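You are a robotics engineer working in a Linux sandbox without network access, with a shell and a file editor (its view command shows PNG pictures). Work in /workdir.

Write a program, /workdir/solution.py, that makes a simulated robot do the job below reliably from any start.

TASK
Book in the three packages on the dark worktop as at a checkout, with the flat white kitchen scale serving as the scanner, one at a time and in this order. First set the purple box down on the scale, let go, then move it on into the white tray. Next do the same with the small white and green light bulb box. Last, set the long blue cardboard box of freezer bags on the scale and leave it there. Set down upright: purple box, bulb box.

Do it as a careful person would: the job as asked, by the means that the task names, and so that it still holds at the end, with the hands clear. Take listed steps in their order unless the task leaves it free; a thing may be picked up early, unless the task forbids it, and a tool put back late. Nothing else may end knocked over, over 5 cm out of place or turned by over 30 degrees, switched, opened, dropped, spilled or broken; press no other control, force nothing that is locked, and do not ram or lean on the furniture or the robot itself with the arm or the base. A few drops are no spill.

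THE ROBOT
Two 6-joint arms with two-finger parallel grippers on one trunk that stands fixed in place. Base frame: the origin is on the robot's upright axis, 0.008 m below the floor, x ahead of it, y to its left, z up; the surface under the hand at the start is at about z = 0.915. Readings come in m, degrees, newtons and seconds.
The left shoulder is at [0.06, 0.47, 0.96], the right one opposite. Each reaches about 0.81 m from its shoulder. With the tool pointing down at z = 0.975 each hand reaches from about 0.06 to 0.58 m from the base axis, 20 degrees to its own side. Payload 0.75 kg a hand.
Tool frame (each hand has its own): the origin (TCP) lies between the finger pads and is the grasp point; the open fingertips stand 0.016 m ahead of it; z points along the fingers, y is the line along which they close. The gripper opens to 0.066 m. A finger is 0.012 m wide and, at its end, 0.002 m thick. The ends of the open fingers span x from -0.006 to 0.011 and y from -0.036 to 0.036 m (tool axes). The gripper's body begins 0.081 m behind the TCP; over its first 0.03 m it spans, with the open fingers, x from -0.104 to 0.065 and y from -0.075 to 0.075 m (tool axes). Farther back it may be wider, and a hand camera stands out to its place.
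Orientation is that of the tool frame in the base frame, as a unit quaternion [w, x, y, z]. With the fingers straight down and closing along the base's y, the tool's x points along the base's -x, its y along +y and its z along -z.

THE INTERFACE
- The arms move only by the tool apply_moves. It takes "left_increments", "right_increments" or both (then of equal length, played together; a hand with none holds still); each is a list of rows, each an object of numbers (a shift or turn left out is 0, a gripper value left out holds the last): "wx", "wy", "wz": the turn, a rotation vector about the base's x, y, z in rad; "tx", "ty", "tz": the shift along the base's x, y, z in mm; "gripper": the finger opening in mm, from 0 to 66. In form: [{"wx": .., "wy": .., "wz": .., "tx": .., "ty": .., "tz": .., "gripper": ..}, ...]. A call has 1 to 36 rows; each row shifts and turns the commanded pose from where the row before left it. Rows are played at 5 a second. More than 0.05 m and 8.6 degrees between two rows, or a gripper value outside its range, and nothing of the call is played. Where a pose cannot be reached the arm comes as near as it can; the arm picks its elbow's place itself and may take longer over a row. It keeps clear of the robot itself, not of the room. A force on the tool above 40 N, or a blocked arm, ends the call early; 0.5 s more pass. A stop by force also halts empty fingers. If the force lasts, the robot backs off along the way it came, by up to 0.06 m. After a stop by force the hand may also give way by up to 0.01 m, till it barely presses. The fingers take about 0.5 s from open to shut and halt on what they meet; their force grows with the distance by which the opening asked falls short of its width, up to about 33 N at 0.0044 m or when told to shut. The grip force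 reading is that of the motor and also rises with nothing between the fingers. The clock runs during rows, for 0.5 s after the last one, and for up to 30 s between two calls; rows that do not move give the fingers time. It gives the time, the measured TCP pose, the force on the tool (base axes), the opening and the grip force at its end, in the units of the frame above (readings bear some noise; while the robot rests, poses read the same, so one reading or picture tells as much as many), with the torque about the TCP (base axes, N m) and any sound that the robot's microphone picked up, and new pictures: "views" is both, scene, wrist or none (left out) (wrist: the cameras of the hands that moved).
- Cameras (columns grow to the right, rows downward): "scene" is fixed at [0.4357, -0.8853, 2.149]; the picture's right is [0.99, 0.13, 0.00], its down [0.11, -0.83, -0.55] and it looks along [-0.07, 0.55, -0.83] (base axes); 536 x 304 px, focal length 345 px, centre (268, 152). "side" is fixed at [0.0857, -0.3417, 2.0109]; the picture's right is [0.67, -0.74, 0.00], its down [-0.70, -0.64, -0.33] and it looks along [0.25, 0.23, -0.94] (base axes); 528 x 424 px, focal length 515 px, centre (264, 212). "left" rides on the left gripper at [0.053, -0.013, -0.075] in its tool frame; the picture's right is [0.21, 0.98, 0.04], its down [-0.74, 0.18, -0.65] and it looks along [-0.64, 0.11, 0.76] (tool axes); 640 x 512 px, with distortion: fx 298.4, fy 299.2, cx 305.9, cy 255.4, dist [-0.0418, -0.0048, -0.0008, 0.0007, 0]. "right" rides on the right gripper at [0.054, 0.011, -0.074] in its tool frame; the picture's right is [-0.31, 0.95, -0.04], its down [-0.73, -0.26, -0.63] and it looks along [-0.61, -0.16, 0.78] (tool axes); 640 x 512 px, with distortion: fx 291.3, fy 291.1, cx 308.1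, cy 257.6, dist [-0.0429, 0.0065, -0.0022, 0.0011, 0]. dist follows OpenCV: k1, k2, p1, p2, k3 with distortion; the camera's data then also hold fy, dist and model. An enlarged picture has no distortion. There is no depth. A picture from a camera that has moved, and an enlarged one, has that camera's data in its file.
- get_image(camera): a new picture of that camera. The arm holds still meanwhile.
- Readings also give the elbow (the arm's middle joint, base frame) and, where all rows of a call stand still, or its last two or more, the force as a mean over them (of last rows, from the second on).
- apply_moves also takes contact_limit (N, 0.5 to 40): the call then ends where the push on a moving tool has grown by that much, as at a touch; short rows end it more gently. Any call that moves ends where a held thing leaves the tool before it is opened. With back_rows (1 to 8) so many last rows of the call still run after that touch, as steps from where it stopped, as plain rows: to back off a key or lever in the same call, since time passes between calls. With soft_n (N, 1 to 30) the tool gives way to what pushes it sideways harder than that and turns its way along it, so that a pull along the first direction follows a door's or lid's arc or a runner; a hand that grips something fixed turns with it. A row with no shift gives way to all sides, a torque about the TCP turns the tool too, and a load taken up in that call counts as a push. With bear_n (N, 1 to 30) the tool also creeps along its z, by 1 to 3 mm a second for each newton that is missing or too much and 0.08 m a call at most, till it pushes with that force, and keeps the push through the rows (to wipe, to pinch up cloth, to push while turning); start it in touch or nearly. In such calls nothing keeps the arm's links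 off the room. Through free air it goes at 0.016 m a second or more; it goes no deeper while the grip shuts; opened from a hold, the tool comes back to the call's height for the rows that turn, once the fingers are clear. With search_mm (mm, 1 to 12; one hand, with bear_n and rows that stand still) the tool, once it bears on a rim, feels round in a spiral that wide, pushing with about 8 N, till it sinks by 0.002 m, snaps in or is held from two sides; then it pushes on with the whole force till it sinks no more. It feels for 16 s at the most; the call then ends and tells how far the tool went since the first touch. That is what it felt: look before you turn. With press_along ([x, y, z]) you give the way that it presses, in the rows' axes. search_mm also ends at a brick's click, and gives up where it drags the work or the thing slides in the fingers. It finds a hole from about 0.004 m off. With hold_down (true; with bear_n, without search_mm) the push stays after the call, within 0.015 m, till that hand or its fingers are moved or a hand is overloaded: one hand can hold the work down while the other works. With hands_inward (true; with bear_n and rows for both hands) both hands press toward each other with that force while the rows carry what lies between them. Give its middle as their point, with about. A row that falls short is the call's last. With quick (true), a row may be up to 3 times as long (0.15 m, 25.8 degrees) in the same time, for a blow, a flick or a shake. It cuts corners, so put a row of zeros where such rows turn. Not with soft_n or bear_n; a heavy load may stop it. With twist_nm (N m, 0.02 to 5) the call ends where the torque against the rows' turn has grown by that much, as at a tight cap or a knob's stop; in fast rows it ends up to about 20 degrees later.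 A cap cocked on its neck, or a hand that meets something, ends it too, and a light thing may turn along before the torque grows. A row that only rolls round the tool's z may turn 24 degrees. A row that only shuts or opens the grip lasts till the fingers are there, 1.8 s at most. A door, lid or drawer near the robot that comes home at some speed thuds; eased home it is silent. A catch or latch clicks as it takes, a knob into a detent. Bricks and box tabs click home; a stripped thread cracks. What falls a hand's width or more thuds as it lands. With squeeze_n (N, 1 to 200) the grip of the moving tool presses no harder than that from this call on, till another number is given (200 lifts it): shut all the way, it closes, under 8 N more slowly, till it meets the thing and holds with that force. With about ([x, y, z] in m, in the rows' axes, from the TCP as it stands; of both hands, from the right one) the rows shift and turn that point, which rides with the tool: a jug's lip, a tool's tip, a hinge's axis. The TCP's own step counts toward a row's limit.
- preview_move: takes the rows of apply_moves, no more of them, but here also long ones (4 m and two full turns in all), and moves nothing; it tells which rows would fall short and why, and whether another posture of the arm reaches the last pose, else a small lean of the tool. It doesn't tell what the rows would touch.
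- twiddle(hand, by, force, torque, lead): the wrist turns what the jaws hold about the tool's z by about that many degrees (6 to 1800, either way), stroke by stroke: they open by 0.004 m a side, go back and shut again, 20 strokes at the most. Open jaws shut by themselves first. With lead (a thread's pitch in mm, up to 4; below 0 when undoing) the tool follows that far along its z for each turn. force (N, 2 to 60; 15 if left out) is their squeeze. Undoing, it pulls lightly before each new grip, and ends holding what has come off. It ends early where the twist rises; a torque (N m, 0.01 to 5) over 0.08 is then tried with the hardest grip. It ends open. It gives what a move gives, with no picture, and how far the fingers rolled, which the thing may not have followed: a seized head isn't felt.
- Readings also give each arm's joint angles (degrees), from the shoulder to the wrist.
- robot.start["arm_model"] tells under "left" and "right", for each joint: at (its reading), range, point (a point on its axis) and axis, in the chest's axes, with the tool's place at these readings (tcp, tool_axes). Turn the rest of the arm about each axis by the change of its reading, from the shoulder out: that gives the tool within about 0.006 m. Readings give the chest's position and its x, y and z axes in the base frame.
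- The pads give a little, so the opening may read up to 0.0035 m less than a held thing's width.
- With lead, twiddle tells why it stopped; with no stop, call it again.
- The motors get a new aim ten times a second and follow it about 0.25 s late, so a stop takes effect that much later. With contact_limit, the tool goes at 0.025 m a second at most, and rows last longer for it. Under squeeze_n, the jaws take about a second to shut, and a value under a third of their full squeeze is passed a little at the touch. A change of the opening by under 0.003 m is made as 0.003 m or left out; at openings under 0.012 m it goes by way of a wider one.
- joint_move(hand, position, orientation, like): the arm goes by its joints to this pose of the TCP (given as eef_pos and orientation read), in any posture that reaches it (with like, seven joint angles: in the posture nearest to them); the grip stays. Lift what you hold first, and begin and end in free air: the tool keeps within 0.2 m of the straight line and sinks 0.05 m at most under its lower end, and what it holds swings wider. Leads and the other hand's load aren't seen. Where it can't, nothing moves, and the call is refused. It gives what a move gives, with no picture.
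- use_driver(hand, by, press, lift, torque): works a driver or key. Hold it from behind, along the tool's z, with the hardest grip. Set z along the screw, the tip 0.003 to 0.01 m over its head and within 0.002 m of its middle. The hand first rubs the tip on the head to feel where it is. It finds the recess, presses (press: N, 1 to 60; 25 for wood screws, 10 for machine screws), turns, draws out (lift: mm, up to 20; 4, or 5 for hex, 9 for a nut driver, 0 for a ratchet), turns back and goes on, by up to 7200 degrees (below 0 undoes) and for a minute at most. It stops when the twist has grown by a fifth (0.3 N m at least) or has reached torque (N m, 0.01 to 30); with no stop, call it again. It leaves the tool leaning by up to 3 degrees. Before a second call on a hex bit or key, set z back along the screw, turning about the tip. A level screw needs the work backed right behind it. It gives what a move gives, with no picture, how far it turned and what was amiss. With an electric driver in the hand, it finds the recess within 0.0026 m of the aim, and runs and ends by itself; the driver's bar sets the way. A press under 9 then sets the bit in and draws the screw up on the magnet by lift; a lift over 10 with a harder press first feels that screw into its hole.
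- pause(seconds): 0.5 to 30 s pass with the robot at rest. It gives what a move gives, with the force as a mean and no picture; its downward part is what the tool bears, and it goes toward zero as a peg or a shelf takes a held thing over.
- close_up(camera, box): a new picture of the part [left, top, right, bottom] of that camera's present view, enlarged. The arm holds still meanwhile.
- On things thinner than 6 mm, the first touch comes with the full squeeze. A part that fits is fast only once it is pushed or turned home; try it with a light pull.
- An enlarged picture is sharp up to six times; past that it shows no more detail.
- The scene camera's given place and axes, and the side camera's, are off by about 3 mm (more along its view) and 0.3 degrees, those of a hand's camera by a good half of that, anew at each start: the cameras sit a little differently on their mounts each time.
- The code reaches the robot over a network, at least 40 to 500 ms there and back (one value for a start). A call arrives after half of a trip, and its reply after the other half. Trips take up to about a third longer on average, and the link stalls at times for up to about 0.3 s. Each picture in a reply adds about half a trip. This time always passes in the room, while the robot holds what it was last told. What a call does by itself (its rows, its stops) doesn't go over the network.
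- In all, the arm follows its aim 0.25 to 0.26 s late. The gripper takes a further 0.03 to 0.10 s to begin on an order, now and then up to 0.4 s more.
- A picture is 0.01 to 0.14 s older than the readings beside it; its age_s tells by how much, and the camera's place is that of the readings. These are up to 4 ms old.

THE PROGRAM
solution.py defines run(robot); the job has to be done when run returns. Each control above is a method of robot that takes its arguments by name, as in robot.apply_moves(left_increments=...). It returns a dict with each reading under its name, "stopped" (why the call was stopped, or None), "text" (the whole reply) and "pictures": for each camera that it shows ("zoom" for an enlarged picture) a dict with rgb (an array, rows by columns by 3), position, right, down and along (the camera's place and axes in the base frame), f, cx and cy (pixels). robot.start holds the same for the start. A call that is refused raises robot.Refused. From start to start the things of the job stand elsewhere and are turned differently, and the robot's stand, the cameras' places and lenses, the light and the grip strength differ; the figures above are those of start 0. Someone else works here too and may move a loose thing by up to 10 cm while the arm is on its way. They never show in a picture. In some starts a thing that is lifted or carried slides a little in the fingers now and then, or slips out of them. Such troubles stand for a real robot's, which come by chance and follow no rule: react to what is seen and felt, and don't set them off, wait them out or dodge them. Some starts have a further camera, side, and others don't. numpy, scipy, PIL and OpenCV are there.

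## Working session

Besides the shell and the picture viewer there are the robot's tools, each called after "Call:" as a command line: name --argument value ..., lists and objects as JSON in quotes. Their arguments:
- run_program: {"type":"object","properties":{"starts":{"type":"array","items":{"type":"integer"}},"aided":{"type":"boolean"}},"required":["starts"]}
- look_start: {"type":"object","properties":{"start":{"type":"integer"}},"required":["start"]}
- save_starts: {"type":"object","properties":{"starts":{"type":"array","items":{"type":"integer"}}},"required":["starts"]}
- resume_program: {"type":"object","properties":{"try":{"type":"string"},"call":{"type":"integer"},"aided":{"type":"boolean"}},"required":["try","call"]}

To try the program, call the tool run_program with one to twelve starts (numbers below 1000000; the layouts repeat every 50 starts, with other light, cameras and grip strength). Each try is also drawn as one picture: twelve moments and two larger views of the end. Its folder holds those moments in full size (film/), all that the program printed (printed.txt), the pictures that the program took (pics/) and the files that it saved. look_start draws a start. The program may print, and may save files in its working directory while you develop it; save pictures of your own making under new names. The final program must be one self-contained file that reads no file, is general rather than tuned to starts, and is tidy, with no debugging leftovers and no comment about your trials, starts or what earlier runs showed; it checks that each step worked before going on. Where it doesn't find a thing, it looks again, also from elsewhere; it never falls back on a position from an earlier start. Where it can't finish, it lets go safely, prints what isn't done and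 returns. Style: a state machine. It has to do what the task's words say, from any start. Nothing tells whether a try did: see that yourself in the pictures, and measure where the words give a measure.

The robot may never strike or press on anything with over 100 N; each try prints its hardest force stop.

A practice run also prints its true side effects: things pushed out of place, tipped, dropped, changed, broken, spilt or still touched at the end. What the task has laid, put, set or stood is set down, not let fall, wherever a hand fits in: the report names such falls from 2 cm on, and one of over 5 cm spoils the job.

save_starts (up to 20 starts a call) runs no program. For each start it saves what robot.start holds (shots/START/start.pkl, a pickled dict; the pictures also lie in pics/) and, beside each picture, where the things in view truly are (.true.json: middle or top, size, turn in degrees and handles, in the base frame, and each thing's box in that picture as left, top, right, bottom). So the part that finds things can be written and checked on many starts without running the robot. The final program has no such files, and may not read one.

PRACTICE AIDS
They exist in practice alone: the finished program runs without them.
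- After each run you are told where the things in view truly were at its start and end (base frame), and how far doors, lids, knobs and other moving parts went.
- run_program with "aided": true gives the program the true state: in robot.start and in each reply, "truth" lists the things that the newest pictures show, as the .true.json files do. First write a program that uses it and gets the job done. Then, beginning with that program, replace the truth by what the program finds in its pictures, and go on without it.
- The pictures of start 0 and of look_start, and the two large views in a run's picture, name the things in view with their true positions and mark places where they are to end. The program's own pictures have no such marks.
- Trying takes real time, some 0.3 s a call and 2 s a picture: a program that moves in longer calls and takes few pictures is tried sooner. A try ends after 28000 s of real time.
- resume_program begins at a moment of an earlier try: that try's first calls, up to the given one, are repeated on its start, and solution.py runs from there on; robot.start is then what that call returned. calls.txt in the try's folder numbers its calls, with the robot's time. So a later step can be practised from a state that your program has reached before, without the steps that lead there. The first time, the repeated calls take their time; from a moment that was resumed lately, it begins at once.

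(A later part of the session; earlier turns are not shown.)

```bash
cd /workdir && cat build.sh && wc -l parts/*.py && cat parts/a_geometry.py parts/b_vision.py
```

```text
#!/bin/bash
# usage: build.sh            -> final ; build.sh "dict(extra=1)" -> dev
cd /workdir; cat parts/[a-y]_*.py > solution.py
if [ -n "$1" ]; then echo "DEV = $1" >> solution.py; cat parts/z_dev.py >> solution.py; fi
python -c "import solution"
  133 parts/a_geometry.py
  233 parts/b_vision.py
  204 parts/c_arm.py
  216 parts/d_plan.py
  158 parts/e_layout.py
  381 parts/f_job.py
   53 parts/z_dev.py
 1378 total
"""Book in three packages on a kitchen scale, as at a checkout.

The right arm sets each box on the scale and the left arm moves it on into the tray.
Things are found by fitting their outlines to pictures: the fixed cameras give the
layout, and a hand's own camera guides it onto a box. Boxes are set down by touch.
`Checkout`, at the end of the file, is the state machine that runs the job.

Poses are 4 x 4 matrices in the base frame, and most functions take stacks of them.
Lengths are in m and angles in rad.
"""
import copy
import itertools
from collections import Counter, namedtuple

import cv2
import numpy as np
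from numpy.linalg import inv, norm
from scipy.spatial.transform import Rotation

DEG = np.pi / 180
UP = np.array([0.0, 0.0, 1.0])
RANDOM = np.random.default_rng(0)
HOPELESS = 100  # the cost of what cannot be done

# ---------------------------------------------------------------- the job and its things

STEPS = [("purple", "scale"), ("purple", "tray"), ("bulb", "scale"), ("bulb", "tray"),
         ("blue", "scale")]
BOXES = ("purple", "bulb", "blue")
PLATES = ("scale", "tray")
SIZE = {"purple": np.array([0.12, 0.05, 0.10]), "bulb": np.array([0.06, 0.06, 0.11]),
        "blue": np.array([0.20, 0.045, 0.05]), "scale": np.array([0.22, 0.17, 0.018]),
        "tray": np.array([0.171, 0.251, 0.014])}
# Turns about the upright after which a thing looks the same.
SYMMETRY = {name: np.arange(0, 360, {"bulb": 90, "scale": 360}.get(name, 180)) * DEG for name in SIZE}
# Turns about its length with which a box may be set down.
ROLLS = {"purple": [0.0], "bulb": [0.0], "blue": [0.0, 90 * DEG, -90 * DEG]}
# Where boxes stand on the scale and in the tray: middle (own frame) and half size.
BED = {"scale": (np.array([0.018, 0.0, 0.009]), np.array([0.070, 0.073])),
       "tray": (np.array([0.0, 0.0, -0.001]), np.array([0.068, 0.108]))}
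TARE_BUTTON = np.array([-0.086, -0.055, 0.011])
WORKTOP = 0.908  # nominal; each hand finds its true height over the work by sight and touch
WORK_AREA = np.array([[0.18, -0.70], [0.66, 0.48]])


# ---------------------------------------------------------------- geometry

def shift(x=0.0, y=0.0, z=0.0):
    offset = np.stack(np.broadcast_arrays(x, y, z), -1)
    pose = np.tile(np.eye(4), offset.shape[:-1] + (1, 1))
    pose[..., :3, 3] = offset
    return pose


def turn(axis, angle):
    i, j = {"x": (1, 2), "y": (2, 0), "z": (0, 1)}[axis]
    pose = np.tile(np.eye(4), np.shape(angle) + (1, 1))
    pose[..., i, i] = pose[..., j, j] = np.cos(angle)
    pose[..., j, i], pose[..., i, j] = np.sin(angle), -np.sin(angle)
    return pose


def apply(pose, points):
    return np.asarray(points) @ np.swapaxes(pose[..., :3, :3], -1, -2) + pose[..., None, :3, 3]


def nudged(pose, steps):
    """The pose after steps, each a shift and a rotation vector about the pose's origin."""
    result = shift(*(pose[..., :3, 3] + steps[..., :3]).T)
    result[..., :3, :3] = Rotation.from_rotvec(steps[..., 3:]).as_matrix() @ pose[..., :3, :3]
    return result


def step_between(a, b):
    """The step for `nudged` that takes pose a to pose b."""
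    spin = Rotation.from_matrix(b[..., :3, :3] @ np.swapaxes(a[..., :3, :3], -1, -2))
    return np.concatenate([(b - a)[..., :3, 3], spin.as_rotvec()], -1)


def apart(a, b):
    return norm((a - b)[..., :3, 3], axis=-1)


def turned(a, b):
    return norm(step_between(a, b)[..., 3:], axis=-1)


def mileage(path):
    """How far each pose is along a path, with turns counted as the sweep of a hand."""
    legs = np.maximum(apart(path[:-1], path[1:]), 0.3 * turned(path[:-1], path[1:]))
    return np.r_[0, np.cumsum(legs + 1e-9)]


def grid(*axes):
    """All combinations of the values on the axes, as one flat array for each axis."""
    return [values.ravel() for values in np.meshgrid(*axes, indexing="ij")]


def corners(pose, size):
    return apply(pose, np.array(list(itertools.product((-0.5, 0.5), repeat=3))) * size)


def distance(points, pose, size):
    """Signed distance of points from a block."""
    beyond = np.abs(apply(inv(pose), points)) - np.asarray(size) / 2
    return norm(np.maximum(beyond, 0), axis=-1) + np.minimum(beyond.max(-1), 0)


def ramp(value, low, high):
    return np.clip((value - low) / (high - low), 0, 1)


def crowding(room):
    """A cost that begins where room falls below 1 and is hopeless below 0."""
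    return np.maximum(0, 1 - room) ** 2 + HOPELESS * (room < 0) * (1 - room)


def minimise(costs, dimensions, samples, rounds):
    """Cross-entropy search from a unit normal spread, through each cost function in turn."""
    mean, covariance, best = np.zeros(dimensions), np.eye(dimensions), samples // 6
    weights = np.log((best + 0.5) / np.arange(1, best + 1))
    weights /= weights.sum()
    for cost in costs:
        for _ in range(rounds):
            root = np.linalg.cholesky(covariance + 1e-8 * np.eye(dimensions))
            steps = RANDOM.standard_normal((samples, dimensions)) @ root.T
            steps = steps[np.argsort(cost(mean + steps))[:best]]
            covariance = 0.3 * covariance + 0.7 * (steps.T * weights) @ steps
            mean = mean + weights @ steps
        covariance *= 1.5
    return mean


# ---------------------------------------------------------------- outlines of the things

class Outline:
    """The edges of a thing, cut into short pieces.

    A line is (start, end, left normal, left ink, right normal, right ink): for the face on
    either side of it, which way it looks and whether it bears the thing's colour.
    """

    def __init__(self, colour, lines, piece):
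        rows = []
        for start, end, left, left_ink, right, right_ink in lines:
            count = max(1, round(norm(np.subtract(end, start)) / piece))
            cuts = np.linspace(start, end, count + 1)
            rows += [np.r_[a, b, left, right, left_ink, right_ink] for a, b in zip(cuts, cuts[1:])]
        rows = np.array(rows, "f4")
        self.colour, self.piece = colour, piece
        self.starts, self.ends, self.left, self.right = np.split(rows[:, :12], 4, axis=1)
        self.left_ink, self.right_ink = rows[:, 12:].T


def oval(middle, u, v, count):
    return [middle + u * np.cos(a) + v * np.sin(a) for a in np.linspace(0, 2 * np.pi, count + 1)]


def border(points, normal, ink=1):
    """Lines along points on one face, with the colour on their left (ink 1) or right (0)."""
    return [(a, b, normal, ink, normal, 1 - ink) for a, b in zip(points, points[1:])]


def carton_lines(size, band, lamp=False):
    """A carton with a coloured band (depth at its left and right end) below the lid.

    A lamp's carton has a white lid, and the band and a yellow bulb on all four sides;
    the others have a coloured lid and white ends.
    """
    lines, lid = [], UP * size[2] / 2
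    for side in range(4):
        normal, along = np.round(turn("z", side * np.pi / 2)[:3, :2].T)
        middle, half = normal * size[side % 2] / 2, along * size[1 - side % 2] / 2
        left, right = middle - half, middle + half
        ink, next_ink = lamp or side % 2, lamp or 1 - side % 2
        seam = right + lid - UP * band[1 if ink else 0]
        lines += [(right + lid, left + lid, normal, ink, UP, -1 if lamp else 1),
                  (left - lid, right - lid, normal, 0, -UP, 0),
                  (right - lid, seam, normal, 0, along, 0),
                  (seam, right + lid, normal, ink, along, next_ink)]
        if ink:
            lines += border([left + lid - UP * band[0], seam], normal)
        if lamp:
            lines += border(oval(middle + 0.01 * UP, 0.015 * along, 0.0168 * UP, 12), normal)
    return lines


def plate_lines(size, radius):
    rim = []
    for quarter, signs in enumerate([(1, 1, 1), (-1, 1, 1), (-1, -1, 1), (1, -1, 1)]):
        circle = oval((size / 2 - [radius, radius, 0]) * signs, *(radius * np.eye(3)[:2]), 12)
        rim += circle[3 * quarter:3 * quarter + 4]
    return border(rim + rim[:1], UP)


def scale_lines():
    button = border(oval(TARE_BUTTON, *(0.009 * np.eye(3)[:2]), 8), UP, ink=0)
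    display = [(-0.086 + 0.012 * x, 0.03 * y, 0.009)
               for x, y in [(1, 1), (-1, 1), (-1, -1), (1, -1), (1, 1)]]
    return plate_lines(SIZE["scale"], 0.022) + 2 * button + border(display, UP, ink=0)


def fingertip_lines():
    """The open fingertips as the hand's camera sees them against something white."""
    edge = np.array([(11, 41.8, 0), (7.7, 35, 16), (7.7, 33, 16), (-2, 33, 16), (-7.7, 34.5, 0)])
    to_camera = (0.5, 0, -0.85)
    return (border(edge / 1000, to_camera, ink=0)
            + border(edge * [1, -1, 1] / 1000, to_camera, ink=1))


LOOKS = {"purple": ("purple", carton_lines(SIZE["purple"], (0.056, 0.048))),
         "bulb": ("green", carton_lines(SIZE["bulb"], (0.0215, 0.0215), lamp=True)),
         "blue": ("blue", carton_lines(SIZE["blue"], (0.0255, 0.0255))),
         "scale": ("white", scale_lines()),
         "tray": ("white", plate_lines(SIZE["tray"], 0.029))}
FINE = {name: Outline(*looks, 0.006) for name, looks in LOOKS.items()}
ROUGH = {name: Outline(*looks, 0.03) for name, looks in LOOKS.items()}
FINGERTIPS = Outline("white", fingertip_lines(), 0.002)


# ---------------------------------------------------------------- seeing

SLACKS = (0.008, 0.004, 0.002, 0.001, 0.0005)  # a fit narrows down through these
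WARM_LIGHT = (0.06, -0.09)  # about how grey looks here: log ratios of red and of blue to green


def blur(image, sigma):
    return cv2.GaussianBlur(image, (0, 0), sigma)


def slopes(image):
    return cv2.Sobel(image, -1, 1, 0) / 8, cv2.Sobel(image, -1, 0, 1) / 8


def best_near(pose, spread, merit, slacks):
    """The pose of greatest merit(poses, slack) within about spread (a step) of a guess."""
    def cost(slack):
        return lambda steps: 0.004 * (steps ** 2).sum(1) - merit(nudged(pose, steps * spread), slack)

    return nudged(pose, minimise(map(cost, slacks), 6, 150, 5) * spread)


class View:
    """A picture, prepared for telling how well outlines match it."""

    def __init__(self, picture, correction=np.eye(4)):
        lens = np.array([[picture["f"], 0, picture["cx"] - 0.5],
                         [0, picture.get("fy", picture["f"]), picture["cy"] - 0.5], [0, 0, 1]])
        rgb = np.ascontiguousarray(picture["rgb"])
        if picture.get("dist") is not None:
            rgb = cv2.undistort(rgb, lens, np.array(picture["dist"], float))
        camera = shift(*picture["position"])
        camera[:3, :3] = np.transpose([picture["right"], picture["down"], picture["along"]])
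        camera = correction @ camera
        self.focal, self.eye, self.matrix = picture["f"], camera[:3, 3], lens @ inv(camera)[:3]
        self.correction, self.free, self.fields = correction, np.ones(rgb.shape[:2], "f4"), {}
        smooth = blur(rgb.astype("f4"), 0.9)
        self.log = np.log(smooth + 12)
        gx, gy = slopes(smooth)
        xx, yy, xy = (gx * gx).mean(2), (gy * gy).mean(2), (gx * gy).mean(2)
        contrast = cv2.dilate(xx + yy, np.ones((5, 5))) + (1 + 0.012 * smooth.mean(2)) ** 2
        self.edges = np.dstack([xx - yy, 2 * xy]) / contrast[..., None]

    def project(self, points):
        rays = points @ self.matrix[:, :3].T + self.matrix[:, 3]
        return rays[..., :2] / np.maximum(rays[..., 2:], 1e-3)

    def shows(self, point):
        pixel = self.project(point)
        return (pixel > 0).all() and (pixel < self.free.shape[::-1]).all()

    def without(self, solids):
        """This view with all that convex solids (given by points) cover left out."""
        view = copy.copy(self)
        view.free, view.fields = self.free.copy(), {}
        for points in solids:
            points = points[points @ self.matrix[2, :3] + self.matrix[2, 3] > 0.005]
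            if len(points):
                cv2.fillConvexPoly(view.free, cv2.convexHull(self.project(points).astype("i4")), 0)
        return view

    def tint(self, colour):
        """How much each pixel has of a colour. With green, yellow counts too and white against."""
        white = self.log.mean(2) / 0.6
        if colour == "white":
            return white
        red, blue = (self.log[..., channel] - self.log[..., 1] for channel in (0, 2))
        grey = np.hypot(red - WARM_LIGHT[0], blue - WARM_LIGHT[1]) < 0.2
        red, blue = (c - np.median(np.r_[c[grey][::7], usual]) for c, usual in zip((red, blue), WARM_LIGHT))
        if colour == "purple":
            return ramp(np.minimum(1.3 * red, blue), 0.1, 0.26)
        if colour == "blue":
            return ramp(np.minimum(-red, 2 * blue), 0.11, 0.29) * ramp(-red - 0.6 * blue, -0.1, 0.04)
        green = ramp(np.minimum(-red, 0.45 - 3 * blue), 0.12, 0.32)
        yellow = ramp(np.minimum(-blue - 1.2 * red, 1 + 8 * red), 0.25, 0.45)
        return np.maximum(green, yellow) - 0.5 * white

    def field(self, colour, sigma):
        """Edge directions (as doubled angles) and the colour's gradient, spread by sigma px."""
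        if colour not in self.fields:
            rise = np.dstack(slopes(blur(self.tint(colour).astype("f4"), 0.8))) / 0.36
            rise /= np.maximum(cv2.dilate(norm(rise, axis=2), np.ones((5, 5))), 1)[..., None]
            self.fields[colour] = np.dstack([self.edges, rise]) * self.free[..., None]
        sigma = 2 ** (round(2 * np.log2(np.clip(sigma, 0.7, 24))) / 2)
        if (colour, sigma) not in self.fields:
            gain = np.float32(np.hypot(1, sigma / 1.1))
            self.fields[colour, sigma] = blur(self.fields[colour], sigma) * gain
        return self.fields[colour, sigma]

    def match(self, outline, poses, slack):
        """From 0 to about 1: how well the outline shows at each pose, to within slack."""
        matrices = (self.matrix @ poses).astype("f4")
        eye = np.einsum("nji,nj->ni", poses[:, :3, :3], self.eye - poses[:, :3, 3]).astype("f4")
        reach = norm(eye, axis=1, keepdims=True)
        a, b = (matrices[:, :, :3] @ ends.T + matrices[:, :, 3:]
                for ends in (outline.starts, outline.ends))
        depth = np.maximum(a[:, 2], 1e-3)
        a, b = (np.swapaxes(p[:, :2] / np.maximum(p[:, 2:], 1e-3), 0, 1) for p in (a, b))
        (u, v), (du, dv) = np.ascontiguousarray(a + b) / 2, b - a
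        length = np.sqrt(du * du + dv * dv) + 1e-6
        nx, ny = dv / length, -du / length
        length = np.minimum(length * depth / self.focal, 1.5 * outline.piece)
        left, right = (ramp((eye @ normal.T - (outline.starts * normal).sum(1)) / reach, 0, 0.2)
                       for normal in (outline.left, outline.right))
        field = self.field(outline.colour, slack * self.focal / float(np.median(reach)))
        field = cv2.remap(field, u, v, cv2.INTER_LINEAR)
        free = cv2.remap(self.free, u, v, cv2.INTER_NEAREST)
        edge = np.clip(field[..., 0] * (nx * nx - ny * ny) + field[..., 1] * 2 * nx * ny, -0.3, 1.2)
        ink = np.clip(field[..., 2] * nx + field[..., 3] * ny, -1.2, 1.2)
        inked = np.clip(left * outline.left_ink - right * outline.right_ink, -1, 1)
        terms = [(edge, length * np.maximum(left, right)), (ink, length * inked)]
        counted = 0.25 + 0.75 * free
        return sum((found * weight * free).sum(1) / ((np.abs(weight) * counted).sum(1) + 0.01)
                   for found, weight in terms) / 2

    def fit(self, outline, pose, spread, slacks=SLACKS):
        """The pose within about spread (a step) of a guess that matches best, and its match."""
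        best = best_near(pose, spread, lambda poses, slack: self.match(outline, poses, slack), slacks)
        return best, float(self.match(outline, best[None], 0.001)[0])

    def aligned(self, known, spread):
        """This view with its camera's place corrected, so that it agrees with known poses."""
        eye, view = shift(*self.eye), copy.copy(self)

        def agreement(eyes, slack):
            return sum(self.match(FINE[name], eye @ inv(eyes) @ known[name], slack) for name in known)

        if known:
            change = best_near(eye, spread, agreement, SLACKS[:4]) @ inv(eye)
            view.eye, view.matrix = (change @ eye)[:3, 3], self.matrix @ inv(change)
            view.correction = change @ self.correction
        return view

    def search(self, name, poses, spread, count):
        """Fits of a thing that begin at the most promising of many poses."""
        chunks = np.array_split(poses, len(poses) // 2000 + 1)
        scores = np.concatenate([self.match(ROUGH[name], chunk, 0.007) for chunk in chunks])
        fits = []
        for _ in range(count):
            guess = poses[np.argmax(scores)]
            fits.append(self.fit(FINE[name], guess, spread, (0.005, 0.0025, 0.001)))
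            alike = np.abs(poses - guess)[:, :3, :3].max((1, 2)) < 0.5
            scores[alike & (apart(poses, guess) < 0.03)] = -1
        return fits
```

```bash
cd /workdir && cat parts/c_arm.py parts/d_plan.py
```

```text
# ---------------------------------------------------------------- the arms

UPPER_ARM, FOREARM, HAND_LENGTH = 0.3058, 0.30, 0.1997
JOINT_RANGE = np.array([[-170, -80, 18, -165, 10, -165], [170, 78, 155, 165, 121, 165]]) * DEG
JOINT_COMFORT = np.array([20, 15, 20, 30, 12, 40]) * DEG
STRETCHED = 45 * DEG  # with the elbow bent less, the joints' friction reads as a great force
# The open hand as balls (x, y, z, radius) in the tool frame.
FINGER_BALLS = np.array([(x, side * y, z, radius) for side in (1, -1) for x, y, z, radius in [
    (0, 0.034, 0.012, 0.004), (0, 0.037, -0.002, 0.007), (0.007, 0.043, -0.022, 0.011),
    (-0.007, 0.043, -0.022, 0.011), (0.016, 0.049, -0.044, 0.013), (-0.016, 0.049, -0.044, 0.013)]])
BODY_BALLS = np.array([(0, y, -0.082, 0.022) for y in np.linspace(-0.058, 0.058, 5)] + [
    (0.052, 0.013, -0.08, 0.014), (0.052, -0.013, -0.08, 0.014), (-0.012, 0, -0.11, 0.032),
    (-0.088, 0, -0.112, 0.034), (0, 0, -0.15, 0.038), (0, 0, -0.2, 0.042)])
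HAND_BALLS = np.r_[FINGER_BALLS, BODY_BALLS]
# Corners of a finger, a little enlarged; y counts outward from its pad.
FINGER_HULL = np.array([(9, -1, 17), (-3, -1, 17), (9, 3, 17), (22, 25, -26), (31, 29, -40),
                        (31, 3, -40), (-27, 3, -45), (-27, 27, -45), (-20, 3, -70)]) / 1000
OPENING_MM = 66
SQUEEZE_N = 16
BRISK, STEADY, GENTLE = 0.03, 0.015, 0.007  # travel in one row of a move


class Trouble(Exception):
    """A step did not work."""


def links(angles):
    """Frames of elbow, wrist and tool, from the shoulder."""
    q = np.moveaxis(angles, -1, 0)
    elbow = turn("z", q[0]) @ turn("y", q[1]) @ shift(z=UPPER_ARM)
    wrist = elbow @ turn("y", q[2]) @ shift(z=FOREARM)
    return elbow, wrist, wrist @ turn("z", q[3]) @ turn("y", q[4]) @ turn("z", q[5]) @ shift(z=HAND_LENGTH)


def joint_angles(tool):
    """The inverse of `links`, with the elbow up."""
    wrist = tool[..., :3, 3] - HAND_LENGTH * tool[..., :3, 2]
    swing, reach = np.arctan2(wrist[..., 1], wrist[..., 0]), norm(wrist, axis=-1)
    cosine = (reach ** 2 - UPPER_ARM ** 2 - FOREARM ** 2) / (2 * UPPER_ARM * FOREARM)
    bend = np.arccos(np.clip(cosine, -1, 1))
    lean = (np.arccos(wrist[..., 2] / reach)
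            - np.arctan2(FOREARM * np.sin(bend), UPPER_ARM + FOREARM * np.cos(bend)))
    hand = turn("y", -lean - bend) @ turn("z", -swing) @ tool
    return np.stack([swing, lean, bend, np.arctan2(hand[..., 1, 2], hand[..., 0, 2]),
                     np.arccos(np.clip(hand[..., 2, 2], -1, 1)),
                     np.arctan2(hand[..., 2, 1], -hand[..., 2, 0])], -1)


class Arm:
    """One arm with its gripper and camera; it allows for friction and false joint readings."""

    def __init__(self, robot, name):
        self.robot, self.name, self.readings = robot, name, robot.start
        self.side = 1 if name == "left" else -1
        self.shoulder = shift(0.06, 0.47 * self.side, 0.96)
        # Offsets of the six joints and of the shoulder, and how sure they are. The shoulder's
        # also take up the fixed cameras' error, which is greater with no view from above.
        sideways = 0.003 if "side" in robot.start["pictures"] else 0.015
        spread = np.r_[np.array([1.5, 1.5, 1.5, 3, 2, 3]) * DEG, sideways, sideways, 0.007]
        self.offsets, self.sureness = np.zeros(9), np.diag(spread ** -2)
        self.camera_shift = np.eye(4)
        # Where each joint's command lies in its band of friction, from -1 to 1.
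        self.lead = np.zeros(6)

    @property
    def gap(self):
        return self.readings[f"{self.name}_finger_gap"]

    @property
    def push(self):
        """The upward force on the tool, with the joints' friction in it."""
        return self.readings[f"{self.name}_contact_force"][2]

    @property
    def read_pose(self):
        w, x, y, z = self.readings[f"{self.name}_orientation"]
        pose = shift(*self.readings[f"{self.name}_eef_pos"])
        pose[:3, :3] = Rotation.from_quat([x, y, z, w]).as_matrix()
        return pose

    @property
    def pose(self):
        """Where the tool truly is, as far as that is known."""
        return self.frames(self.offsets)[2]

    def frames(self, offsets):
        angles = joint_angles(inv(self.shoulder) @ self.read_pose) + offsets[..., :6]
        return [shift(*offsets[..., 6:].T) @ self.shoulder @ frame for frame in links(angles)]

    def angles_for(self, poses):
        return joint_angles(inv(shift(*self.offsets[6:]) @ self.shoulder) @ poses) - self.offsets[:6]

    def joint_room(self, poses):
        """How far each joint is from its limit at tool poses: 0 is at it, 1 and more is ample."""
        angles = self.angles_for(poses)
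        return np.minimum(angles - JOINT_RANGE[0], JOINT_RANGE[1] - angles) / JOINT_COMFORT

    def strain(self, poses):
        """What it costs to hold the tool at these poses."""
        stretch = np.maximum(0, STRETCHED - self.angles_for(poses)[..., 2])
        return crowding(self.joint_room(poses)).sum(-1) + (stretch / (9 * DEG)) ** 2

    def learn(self, true_pose):
        """Update the offsets by least squares from a sighting of the tool, if it is credible."""
        weights = 1 / np.array([0.003, 0.003, 0.003, 1 * DEG, 1 * DEG, 1.5 * DEG])
        varied = self.frames(self.offsets + 1e-4 * np.eye(9))[2]
        effect = step_between(self.pose, varied) * weights / 1e-4
        miss = step_between(self.pose, true_pose) * weights
        scatter = effect.T @ np.linalg.solve(self.sureness, effect) + np.eye(6)
        if miss @ np.linalg.solve(scatter, miss) < 30:
            self.sureness = self.sureness + effect @ effect.T
            self.offsets = self.offsets + np.linalg.solve(self.sureness, effect @ miss)

    def fingers(self):
        return [apply(self.pose, (FINGER_HULL + [0, self.gap / 2, 0]) * [1, side, 1]) for side in (1, -1)]

    def solids(self):
        """Convex solids that cover the arm, for leaving it out of pictures."""
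        elbow, wrist, tool = self.frames(self.offsets)
        joints = [corners(frame, 0.065) for frame in (self.shoulder, elbow, wrist, tool @ shift(z=-0.11))]
        return (self.fingers() + [np.r_[a, b] for a, b in zip(joints, joints[1:])]
                + [corners(tool @ shift(z=-0.082), (0.045, 0.155, 0.03)),
                   corners(tool @ shift(-0.025, 0, -0.105), (0.185, 0.06, 0.05))])

    def picture(self):
        return self.robot.get_image(camera=self.name)["pictures"][self.name]

    def view(self, picture=None, frame=np.eye(4)):
        """The hand camera's view without the fingers, for poses that are given in a frame."""
        correction = inv(frame) @ self.pose @ self.camera_shift @ inv(self.read_pose)
        fingers = [apply(inv(frame), finger) for finger in self.fingers()]
        return View(picture or self.picture(), correction).without(fingers)

    def find_fingertips(self, picture):
        """Correct the camera's place by where the open fingertips show, if they show well."""
        view = View(picture, inv(self.read_pose))
        pose, match = view.fit(FINGERTIPS, np.eye(4), [0.002, 0.0015, 0.002, 0, 0, 0.3 * DEG],
                               (0.002, 0.001, 0.0005, 0.0003))
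        if match > 0.5:
            self.camera_shift = inv(pose)

    def play(self, rows, **options):
        """Play rows of increments, and return why they were stopped, or None."""
        for first in range(0, len(rows), 36):
            options[f"{self.name}_increments"] = rows[first:first + 36]
            self.readings = self.robot.apply_moves(**options)
            if self.readings["stopped"]:
                self.lead = np.zeros(6)
                break
        return self.readings["stopped"]

    def grip(self, opening_mm):
        self.play([{"gripper": opening_mm}] + [{}] * 4, squeeze_n=SQUEEZE_N)

    def trace(self, path, pace):
        """Play a path, with each joint's command running ahead by as much as its friction takes."""
        along = mileage(path)
        marks = np.linspace(0, along[-1], int(along[-1] / pace) + 2)
        angles = np.transpose([np.interp(marks, along, joint) for joint in self.angles_for(path).T])
        leads = [self.lead]
        for change in np.diff(angles, axis=0):
            leads.append(np.clip(leads[-1] + change / (0.06 * DEG), -1, 1))
        friction = np.tile([0.15, 0.3, 0.38, 0.15, 0.22, 0.15], (len(angles), 1)) * DEG
        friction[:, 1] += 1.6 * DEG * norm(links(angles)[1][:, :2, 3], axis=1)
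        aims = links(angles + friction * leads)[2]
        self.lead, rows = leads[-1], []
        for step in step_between(aims[:-1], aims[1:]):
            parts = int(max(norm(step[:3]) / 0.048, norm(step[3:]) / (8 * DEG))) + 1
            values = step * np.repeat([1000, 1], 3) / parts
            rows += [dict(zip(("tx", "ty", "tz", "wx", "wy", "wz"), values.tolist()))] * parts
        return self.play(rows + [{}])

    def follow(self, path, pace):
        """Move along a path of poses that begins near the tool.

        Friction alone can trip the force stop of a stretched arm, so that one tries again.
        """
        for attempt in range(3):
            start = self.pose
            stopped = self.trace(nudged(path, np.linspace(step_between(path[0], start), 0, len(path))), pace)
            if not stopped:
                return
            stuck = attempt and apart(start, self.pose) < 0.005
            if stuck or "force" not in stopped or self.angles_for(self.pose)[2] > STRETCHED:
                break
            path, pace = path[np.argmin(apart(path[:-1], self.pose)):], pace / 2
        raise Trouble(stopped)

    def move(self, goal, pace=GENTLE):
        """Move straight to a pose."""
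        self.follow(nudged(self.pose, np.linspace(0, step_between(self.pose, goal), 21)), pace)

    def miss(self, goal):
        """How far the tool is from a pose, along each of that pose's axes."""
        return np.abs((inv(goal) @ self.pose)[:3, 3])

    def settle(self, goal, tolerance, tries=3):
        """Move to a pose, again if need be, and tell whether the tool got there."""
        for _ in range(tries):
            if (self.miss(goal) > tolerance).any():
                self.move(goal)
        return (self.miss(goal) <= tolerance).all()


# ---------------------------------------------------------------- planning

# A grip is the tool's pose in a box's frame, a spot a pose at which to set the box down.
# A lean tips the hand sideways about its fingertips, to reach a box that is far away.
Plan = namedtuple("Plan", "cost arm grip lean spot")
Options = namedtuple("Options", "poses costs")
LEANS = np.array([0, -6, 6, -12, 12]) * DEG
CARRY_HEIGHT = 0.04  # of a box's foot over the worktop


def tipped(lean, tilt=0.0):
    """The turn of a hand about its fingertips, sideways and forward."""
    return shift(z=0.012) @ turn("x", lean) @ turn("y", -tilt) @ shift(z=-0.012)


def tool_pose(values):
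    """The pose for x, y, z, heading, sideways lean, and forward tilt from straight down."""
    x, y, z, heading, lean, tilt = np.moveaxis(np.asarray(values), -1, 0)
    return shift(x, y, z) @ turn("z", heading) @ turn("x", lean) @ turn("y", np.pi - tilt)


def tool_values(arm, pose):
    """The inverse of `tool_pose`, with the heading counted as the arm's wrist can turn."""
    heading, lean, pitch = Rotation.from_matrix(pose[:3, :3]).as_euler("ZXY")
    swing = arm.angles_for(pose)[0]
    heading = swing + (heading - swing + np.pi) % (2 * np.pi) - np.pi
    return np.r_[pose[:3, 3], heading, lean, np.pi - pitch % (2 * np.pi)]


def parking(arm):
    return tool_pose([0.10, 0.27 * arm.side, 1.12, -75 * DEG * arm.side, 0, 10 * DEG])


def furniture(scale, tray):
    """Blocks (pose, size) to keep out of: the worktop, and the appliances round the checkout."""
    across = (tray - scale)[:2, 3]
    heading = np.clip(np.arctan2(-across[0], across[1]) - 5 * DEG, -8 * DEG, 8 * DEG)
    room = shift(*scale[:2, 3], WORKTOP) @ turn("z", heading)
    return [(room @ shift(z=-0.5), (3, 3, 1)), (room @ shift(0.62, 0.3), (1, 1, 2)),
            (room @ shift(0.7), (1, 3, 2)), (room @ shift(0.33, 1.0), (1, 1, 2))]


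def clearance(poses, balls, blocks):
    middles = apply(poses, balls[:, :3])
    gaps = [(distance(middles, *block) - balls[:, 3]).min(-1) for block in blocks]
    return np.min(gaps + [np.ones(poses.shape[:-2])], axis=0)


def box_balls(name):
    """The corners of a box and points round its foot, as balls of no size."""
    outline = ROUGH[name].starts
    points = np.r_[corners(np.eye(4), SIZE[name]), outline[outline[:, 2] < 0.001 - SIZE[name][2] / 2]]
    return np.c_[points, np.zeros(len(points))]


def reach_down(pose, name):
    """How far a box at this pose reaches below its middle."""
    return np.abs(pose[..., 2, :3]) @ SIZE[name] / 2


def options(poses, costs, limit=HOPELESS):
    """The poses that cost less than a limit, the cheapest first."""
    order = np.argsort(costs)[:np.count_nonzero(costs < limit)]
    return Options(poses[order], costs[order])


def grips(name):
    """The ways to grip a box across its width, coming from one of its ends."""
    size = SIZE[name]
    offsets = np.arange(-3, 4) * 0.01 if name != "bulb" else [0.0]
    offset, shallow, tilt = grid(offsets, [0, 0.007], np.r_[-60:76:7.5, 90, 105] * DEG)
    pinch = max(size[2] / 2 - 0.028, 0.004) + shallow
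    poses = shift(offset, 0, pinch) @ turn("y", np.pi - tilt) @ shift(z=-0.008)
    cost = (crowding(clearance(poses, BODY_BALLS, [(np.eye(4), size)]) / 0.015)
            + ((tilt - 10 * DEG) / (45 * DEG)) ** 2 + (offset / 0.013) ** 2 + shallow / 0.007)
    return options(poses, cost)


def all_round(name, holds):
    """These grips, and their twins on the other sides of the box."""
    heading, roll = grid(SYMMETRY[name], ROLLS[name][:2])
    twins = (turn("z", heading) @ turn("x", roll))[:, None] @ holds.poses
    return options(np.concatenate(twins), np.tile(holds.costs, len(twins)))


def way_in(name, grip):
    """How far back from a grip the fingers are just off the box, and well above its lid."""
    backs = np.arange(0, 0.14, 0.001)
    poses, fingers = grip @ shift(z=-backs), FINGER_BALLS * [1, 0, 1, 1]
    mouth, standoff = (backs[clearance(poses, fingers, [(np.eye(4), size)]) < gap].max(initial=0)
                       for size, gap in [(SIZE[name], 0.007), (SIZE[name] + [0.1, 0, 0], 0.02)])
    return mouth, standoff


def spots(name, support, poses):
    """The spots for a box on the scale, in the tray, or on the worktop close to where it is."""
    steps = {"scale": (np.arange(-3, 1) * 0.012, np.arange(-3, 4) * 0.012),
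             "tray": ([0.0], np.arange(-6, 7) * 0.01),
             "worktop": ([0.0], np.arange(-4, 2) * 0.015)}
    x, y, heading, roll = grid(*steps[support], np.arange(0, 360, 10) * DEG, ROLLS[name])
    places = shift(x, y, SIZE[name][2] / 2) @ turn("z", heading) @ turn("x", roll)
    if support == "worktop":
        if name != "blue" and poses[name][2, 2] < 0.5:  # a fallen box may just be turned round
            lying = shift(*-poses[name][:3, 3]) @ poses[name]
            places = np.r_[places, shift(x, y, reach_down(lying, name)) @ turn("z", heading) @ lying]
        y, places = places[:, 1, 3], shift(*poses[name][:2, 3], WORKTOP) @ places
        to_plates = clearance(places, box_balls(name), [(poses[p], SIZE[p]) for p in PLATES])
        return options(places, (y / 0.03) ** 2 + crowding((to_plates - 0.012) / 0.015))
    middle, half = BED[support]
    places = shift(*middle) @ places
    if support == "scale":
        to_button = distance(TARE_BUTTON[None], places, SIZE[name])[:, 0]
        costs = (x * x + y * y) / 0.035 ** 2 + crowding((to_button - 0.015) / 0.02)
    else:
        # The purple box goes to the far end, so that the next need not pass over it.
        to_rim = (half - np.abs(corners(places, SIZE[name])[..., :2])).min((1, 2))
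        costs = ((y - (0.055 if name == "purple" else -0.05)) / 0.03) ** 2 + crowding(to_rim / 0.02)
    return options(poses[support] @ places, costs)


class Planner:
    """Chooses grips, spots and routes among blocks, each a (pose, size).

    The first of the fixed blocks is the worktop. A box may touch that and the plates only.
    """

    def __init__(self, fixed, loose, plates):
        self.fixed, self.loose, self.plates = fixed, loose, plates

    def hand_cost(self, arm, poses):
        to_loose = clearance(poses, HAND_BALLS, self.loose)
        return (arm.strain(poses)
                + 3 * crowding(clearance(poses, HAND_BALLS, self.fixed + self.plates) / 0.022)
                + 6 * crowding((to_loose + 0.012) / 0.035) + 15 * ramp(-to_loose, -0.006, 0.012))

    def box_cost(self, name, poses):
        room = clearance(poses, box_balls(name), self.fixed[1:] + self.loose)
        return 6 * crowding((room + 0.005) / 0.035)

    def visit_cost(self, arm, poses, lean=np.eye(4)):
        """The cost of taking or leaving a box with the tool at these poses."""
        visited = [poses @ shift(z=-back) for back in (0, 0.035, 0.07)] + [shift(z=0.03) @ poses]
        return np.max([self.hand_cost(arm, stack @ lean) for stack in visited], axis=0)

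    def rough_cost(self, arm, poses):
        """A quick estimate of `visit_cost`, from the joints and the nearest appliance alone."""
        return (arm.strain(shift(z=0.03) @ poses)
                + 3 * crowding(clearance(poses, BODY_BALLS[-3:], self.fixed[1:2]) / 0.025))

    def onward_cost(self, arm, name, places, ends):
        """What it would cost to move a box on from each of these places to one of the ends."""
        holds, costs = grips(name)
        best = [np.argmin(ends.costs + self.rough_cost(arm, ends.poses @ hold)) for hold in holds]
        costs = costs + ends.costs[best] + self.visit_cost(arm, ends.poses[best] @ holds)
        holds, costs = all_round(name, options(holds, np.minimum(costs, 50), costs.min() + 8))
        best = np.argmin([cost + self.rough_cost(arm, places @ hold)
                          for hold, cost in zip(holds, costs)], axis=0)
        return costs[best] + self.visit_cost(arm, places @ holds[best])

    def placing(self, arm, grip, ends):
        """The ends, with the cost of setting a box down there in a grip added."""
        return options(ends.poses, ends.costs + self.visit_cost(arm, ends.poses @ grip))

    def transfer(self, arm, name, pose, ends, failures):
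        """The best plan to take a box from its pose to one of the ends, shunning failed grips."""
        holds, costs = all_round(name, grips(name))
        for failed in failures:
            costs += 2 * (apart(pose @ holds, failed) < 0.03) * (turned(pose @ holds, failed) < 0.2)
        play = OPENING_MM / 1000 - SIZE[name][1]
        picks = np.array([self.visit_cost(arm, pose @ holds, tipped(lean)) + (0.15 * lean / play) ** 2
                          for lean in LEANS])
        costs = costs + picks.min(0) + HOPELESS * (np.abs((pose @ holds)[:, 2, 1]) > 0.5)
        best = Plan(HOPELESS, arm, None, None, None)
        for index in np.argsort(costs):
            hopeful = options(ends.poses, ends.costs + costs[index], best.cost)
            if not len(hopeful.costs):
                break
            places, totals = self.placing(arm, holds[index], hopeful)
            if len(totals) and totals[0] < best.cost:
                lean = tipped(LEANS[np.argmin(picks[:, index])])
                best = Plan(totals[0], arm, holds[index], lean, places[0])
        return best

    def route(self, arm, goal, name=None, grip=None):
        """A smooth path to a pose, with an empty hand or with a box in a grip."""
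        start, end = tool_values(arm, arm.pose), tool_values(arm, goal)
        spread = np.array([0.07, 0.07, 0.07, 25 * DEG, 0, 0 if name else 12 * DEG])

        def curve(bends, count):
            t, bends = np.linspace(0, 1, count)[:, None], bends.reshape(-1, 2, 1, 6) * spread
            if name:
                bends[..., 2] = np.maximum(bends[..., 2], 0)
            bulge = 3 * t * (1 - t) * ((1 - t) * bends[:, 0] + t * bends[:, 1])
            return tool_pose(start + t * (end - start) + bulge)

        def hardship(bends):
            poses = curve(bends, 25)
            cost = self.hand_cost(arm, poses)
            if name:
                boxes = poses @ inv(grip)
                height = boxes[..., 2, 3] - reach_down(boxes, name) - WORKTOP
                cost += self.box_cost(name, boxes) + 5 * ramp(CARRY_HEIGHT - height, 0.008, 0.03)
            return cost

        def total(bends):
            rise = np.maximum(bends[:, [2, 8]], 0).sum(1) if name else 0
            return hardship(bends).mean(1) + 0.01 * (bends ** 2).sum(1) + 0.2 * rise

        bends = np.array([np.zeros(12), minimise([total], 12, 60, 10)])
        bends = bends[np.argmin(total(bends))]
        along = hardship(bends)[0]
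        if (along >= HOPELESS).any() and along.max() > 1.2 * max(along[0], along[-1]):
            raise Trouble(f"the {arm.name} hand has no clear way")
        return curve(bends, 61)[0]
```

```bash
cd /workdir && cat parts/e_layout.py
```

```text
# ---------------------------------------------------------------- where things are

SURE, FAIR = 0.55, 0.42  # matches that need no further look, and that will do if none is better
# Spreads of a thing round a guess, for a fixed and a hand's camera, and of these cameras' places.
FLAT, LOOSE = np.array([0.008, 0.008, 0, 0, 0, 6 * DEG]), np.repeat([0.01, 4 * DEG], 3)
MOUNTED = np.r_[0.004, 0.004, 0.008, [0.4 * DEG] * 3]
CARRIED = np.r_[0.006, 0.006, 0.008, [2.5 * DEG] * 3]
LYING = {"purple": [turn("x", np.pi / 2), turn("y", np.pi / 2)],
         "bulb": [turn("y", np.pi / 2)], "blue": [turn("x", np.pi / 2)]}
Sighting = namedtuple("Sighting", "belief pose")


def ranked(sightings):
    return sorted(sightings, key=lambda sighting: -sighting.belief)


def around(pose, reach):
    """The square area of the worktop round a pose."""
    return pose[:2, 3] + [[-reach], [reach]]


def levelled(pose):
    """The pose, tipped so that its steepest axis is plumb."""
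    axis = pose[:3, np.argmax(np.abs(pose[2, :3]))]
    return nudged(pose, np.r_[0, 0, 0, np.cross(axis * np.sign(axis[2]), UP)])


def like(pose, model, name):
    """Of the poses in which a thing looks the same, the one turned most like a model."""
    twins = pose @ turn("z", SYMMETRY[name])
    return twins[np.argmin(turned(model, twins))]


class Layout:
    """The poses of the things as last seen, and the means to find them."""

    def __init__(self, robot, arms):
        self.robot, self.arms, self.poses = robot, arms, {}
        self.beliefs = Counter()  # in the poses, since each thing was last looked for
        self.doubted = set()  # things that seem to have left their last pose
        pictures = robot.start["pictures"]
        self.cameras = {name: View(pictures[name]) for name in ("side", "scene") if name in pictures}

    def blocks(self, names, but=None):
        return [(self.poses[name], SIZE[name]) for name in names if name in self.poses and name != but]

    def known(self):
        return {name: pose for name, pose in self.poses.items() if self.beliefs[name] >= FAIR}

    def seated(self, poses, name):
        """The poses, raised or lowered so that the thing rests on what is under it."""
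        ground = np.full(poses.shape[:-2], WORKTOP)
        for plate in PLATES if name in BOXES else ():
            if plate in self.poses:
                place = np.abs((inv(self.poses[plate]) @ poses)[..., :2, 3])
                ground = np.where((place < SIZE[plate][:2] / 2).all(-1),
                                  self.poses[plate][2, 3] + BED[plate][0][2], ground)
        return shift(z=ground + reach_down(poses, name) - poses[..., 2, 3]) @ poses

    def candidates(self, name, attitude, area):
        """Poses that a thing may have within an area, resting on one of its faces."""
        span = 180 if attitude[2, 2] < 0.5 else 45 if name == "bulb" else 90
        headings = np.arange(-span, span, 9 if SIZE[name].max() > 0.15 else 15) * DEG
        x, y, heading = grid(np.arange(*area[:, 0], 0.012), np.arange(*area[:, 1], 0.012), headings)
        poses = shift(x, y, WORKTOP) @ turn("z", heading) @ attitude
        return self.seated(poses, name)

    def belief(self, name, pose, match):
        """A match, weighed by how likely the thing is to be at that pose at all."""
        match -= 0.1 * (name in PLATES)  # much else is white and oblong
        rivals = self.blocks(["scale"] if name in PLATES else BOXES, but=name)
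        if any(distance(pose[None, :3, 3], rival, np.maximum(size, 0.07)) < 0 for rival, size in rivals):
            return match - 0.4
        last = self.poses.get(name)
        if last is not None:
            if apart(pose, last) < 0.02 and turned(like(pose, last, name), last) < 0.2:
                return match + (-0.1 if name in self.doubted else 0.13)
            match -= 0.1 * (apart(pose, last) > 0.16)
        return match - 0.08 * (pose[2, 2] < 0.5)

    def uncluttered(self, view, name, arms):
        """A view without the arms and the other boxes that may hide a thing."""
        eye = shift(*view.eye)
        depth = apart(self.poses[name], eye) if name in BOXES and name in self.poses else np.inf
        boxes = [corners(pose, size + 0.002) for pose, size in self.blocks(BOXES, but=name)
                 if apart(pose, eye) < depth]
        return view.without(boxes + [solid for arm in arms for solid in arm.solids()])

    def close_up(self, camera, area, correction=np.eye(4)):
        """A fixed camera's enlarged view of an area of the worktop and of what stands on it."""
        whole = self.cameras[camera]
        space = corners(shift(*area.mean(0), WORKTOP + 0.06), np.r_[area[1] - area[0], 0.12])
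        pixels, limit = whole.project(space), np.array(whole.free.shape[::-1])
        low = np.clip(pixels.min(0), 0, limit - 40)
        high = np.clip(pixels.max(0), low + 40, limit)
        reply = self.robot.close_up(camera=camera, box=np.r_[low, high].astype(int).tolist())
        return View(reply["pictures"]["zoom"], correction)

    def seek(self, view, name, area, spread=FLAT):
        """Where in an area a view may show a thing: sightings, the likeliest first."""
        fits = view.search(name, self.candidates(name, np.eye(4), area), spread, 3)
        if name in self.poses:
            fits.append(view.fit(FINE[name], self.seated(levelled(self.poses[name]), name), spread))
        if max(self.belief(name, *fit) for fit in fits) < SURE:
            for attitude in LYING.get(name, []):
                fits += view.search(name, self.candidates(name, attitude, area), spread, 2)
        return ranked(Sighting(self.belief(name, pose, match) * view.shows(pose[:3, 3]), pose)
                      for pose, match in fits)

    def find(self, camera, wide, name):
        """The best sighting of a thing by a fixed camera, which zooms in while in doubt."""
        sightings = self.seek(self.uncluttered(wide, name, self.arms), name, WORK_AREA)
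        places = [sighting.pose for sighting in sightings[:3]]
        places += [self.poses[name]] if name in self.poses else []
        while places and sightings[0].belief < SURE:
            near = self.close_up(camera, around(places[0], 0.09 + SIZE[name].max() / 2), wide.correction)
            near = self.uncluttered(near, name, self.arms)
            sightings = ranked(sightings + self.seek(near, name, around(places[0], 0.1)))
            places = [place for place in places if apart(place, places[0]) > 0.04]
        return sightings[0]

    def accept(self, name, sighting):
        """Note a sighting if it is the best so far, and tell whether the thing is surely found."""
        belief, pose = sighting
        if name == "tray" and name not in self.poses:  # the scale can pass for it until found
            belief = min(belief, self.beliefs["scale"])
        if belief > max(FAIR, self.beliefs[name]):
            pose = self.seated(levelled(pose), name)
            self.poses[name] = like(pose, self.poses.get(name, np.eye(4)), name)
            self.beliefs[name] = belief
            self.doubted.discard(name)
        return self.beliefs[name] >= SURE

    def survey(self, names):
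        """Look for things afresh with the fixed cameras, and return those not surely found."""
        for name in names:
            self.beliefs[name] = 0
        for camera in self.cameras:
            if names:
                wide = self.close_up(camera, WORK_AREA).aligned(self.known(), MOUNTED)
                names = [name for name in names if not self.accept(name, self.find(camera, wide, name))]
        return names

    def scan(self, arm, names):
        """Look for things with a hand's camera, and return those not surely found."""
        view = arm.view().aligned(self.known(), CARRIED)
        return [name for name in names if not self.accept(
            name, self.seek(self.uncluttered(view, name, []), name, WORK_AREA, LOOSE)[0])]

    def rests_on(self, name, plate, leeway):
        """Whether a box stands on the scale's pan or within the tray."""
        middle, half = BED[plate]
        pose = inv(self.poses[plate] @ shift(*middle)) @ self.poses[name]
        upright = name == "blue" or pose[2, 2] > np.cos(15 * DEG)
        footing = SIZE[name] if plate == "tray" else 0.05
        return upright and (np.abs(corners(pose, footing)[:, :2]) < half + leeway).all()
```

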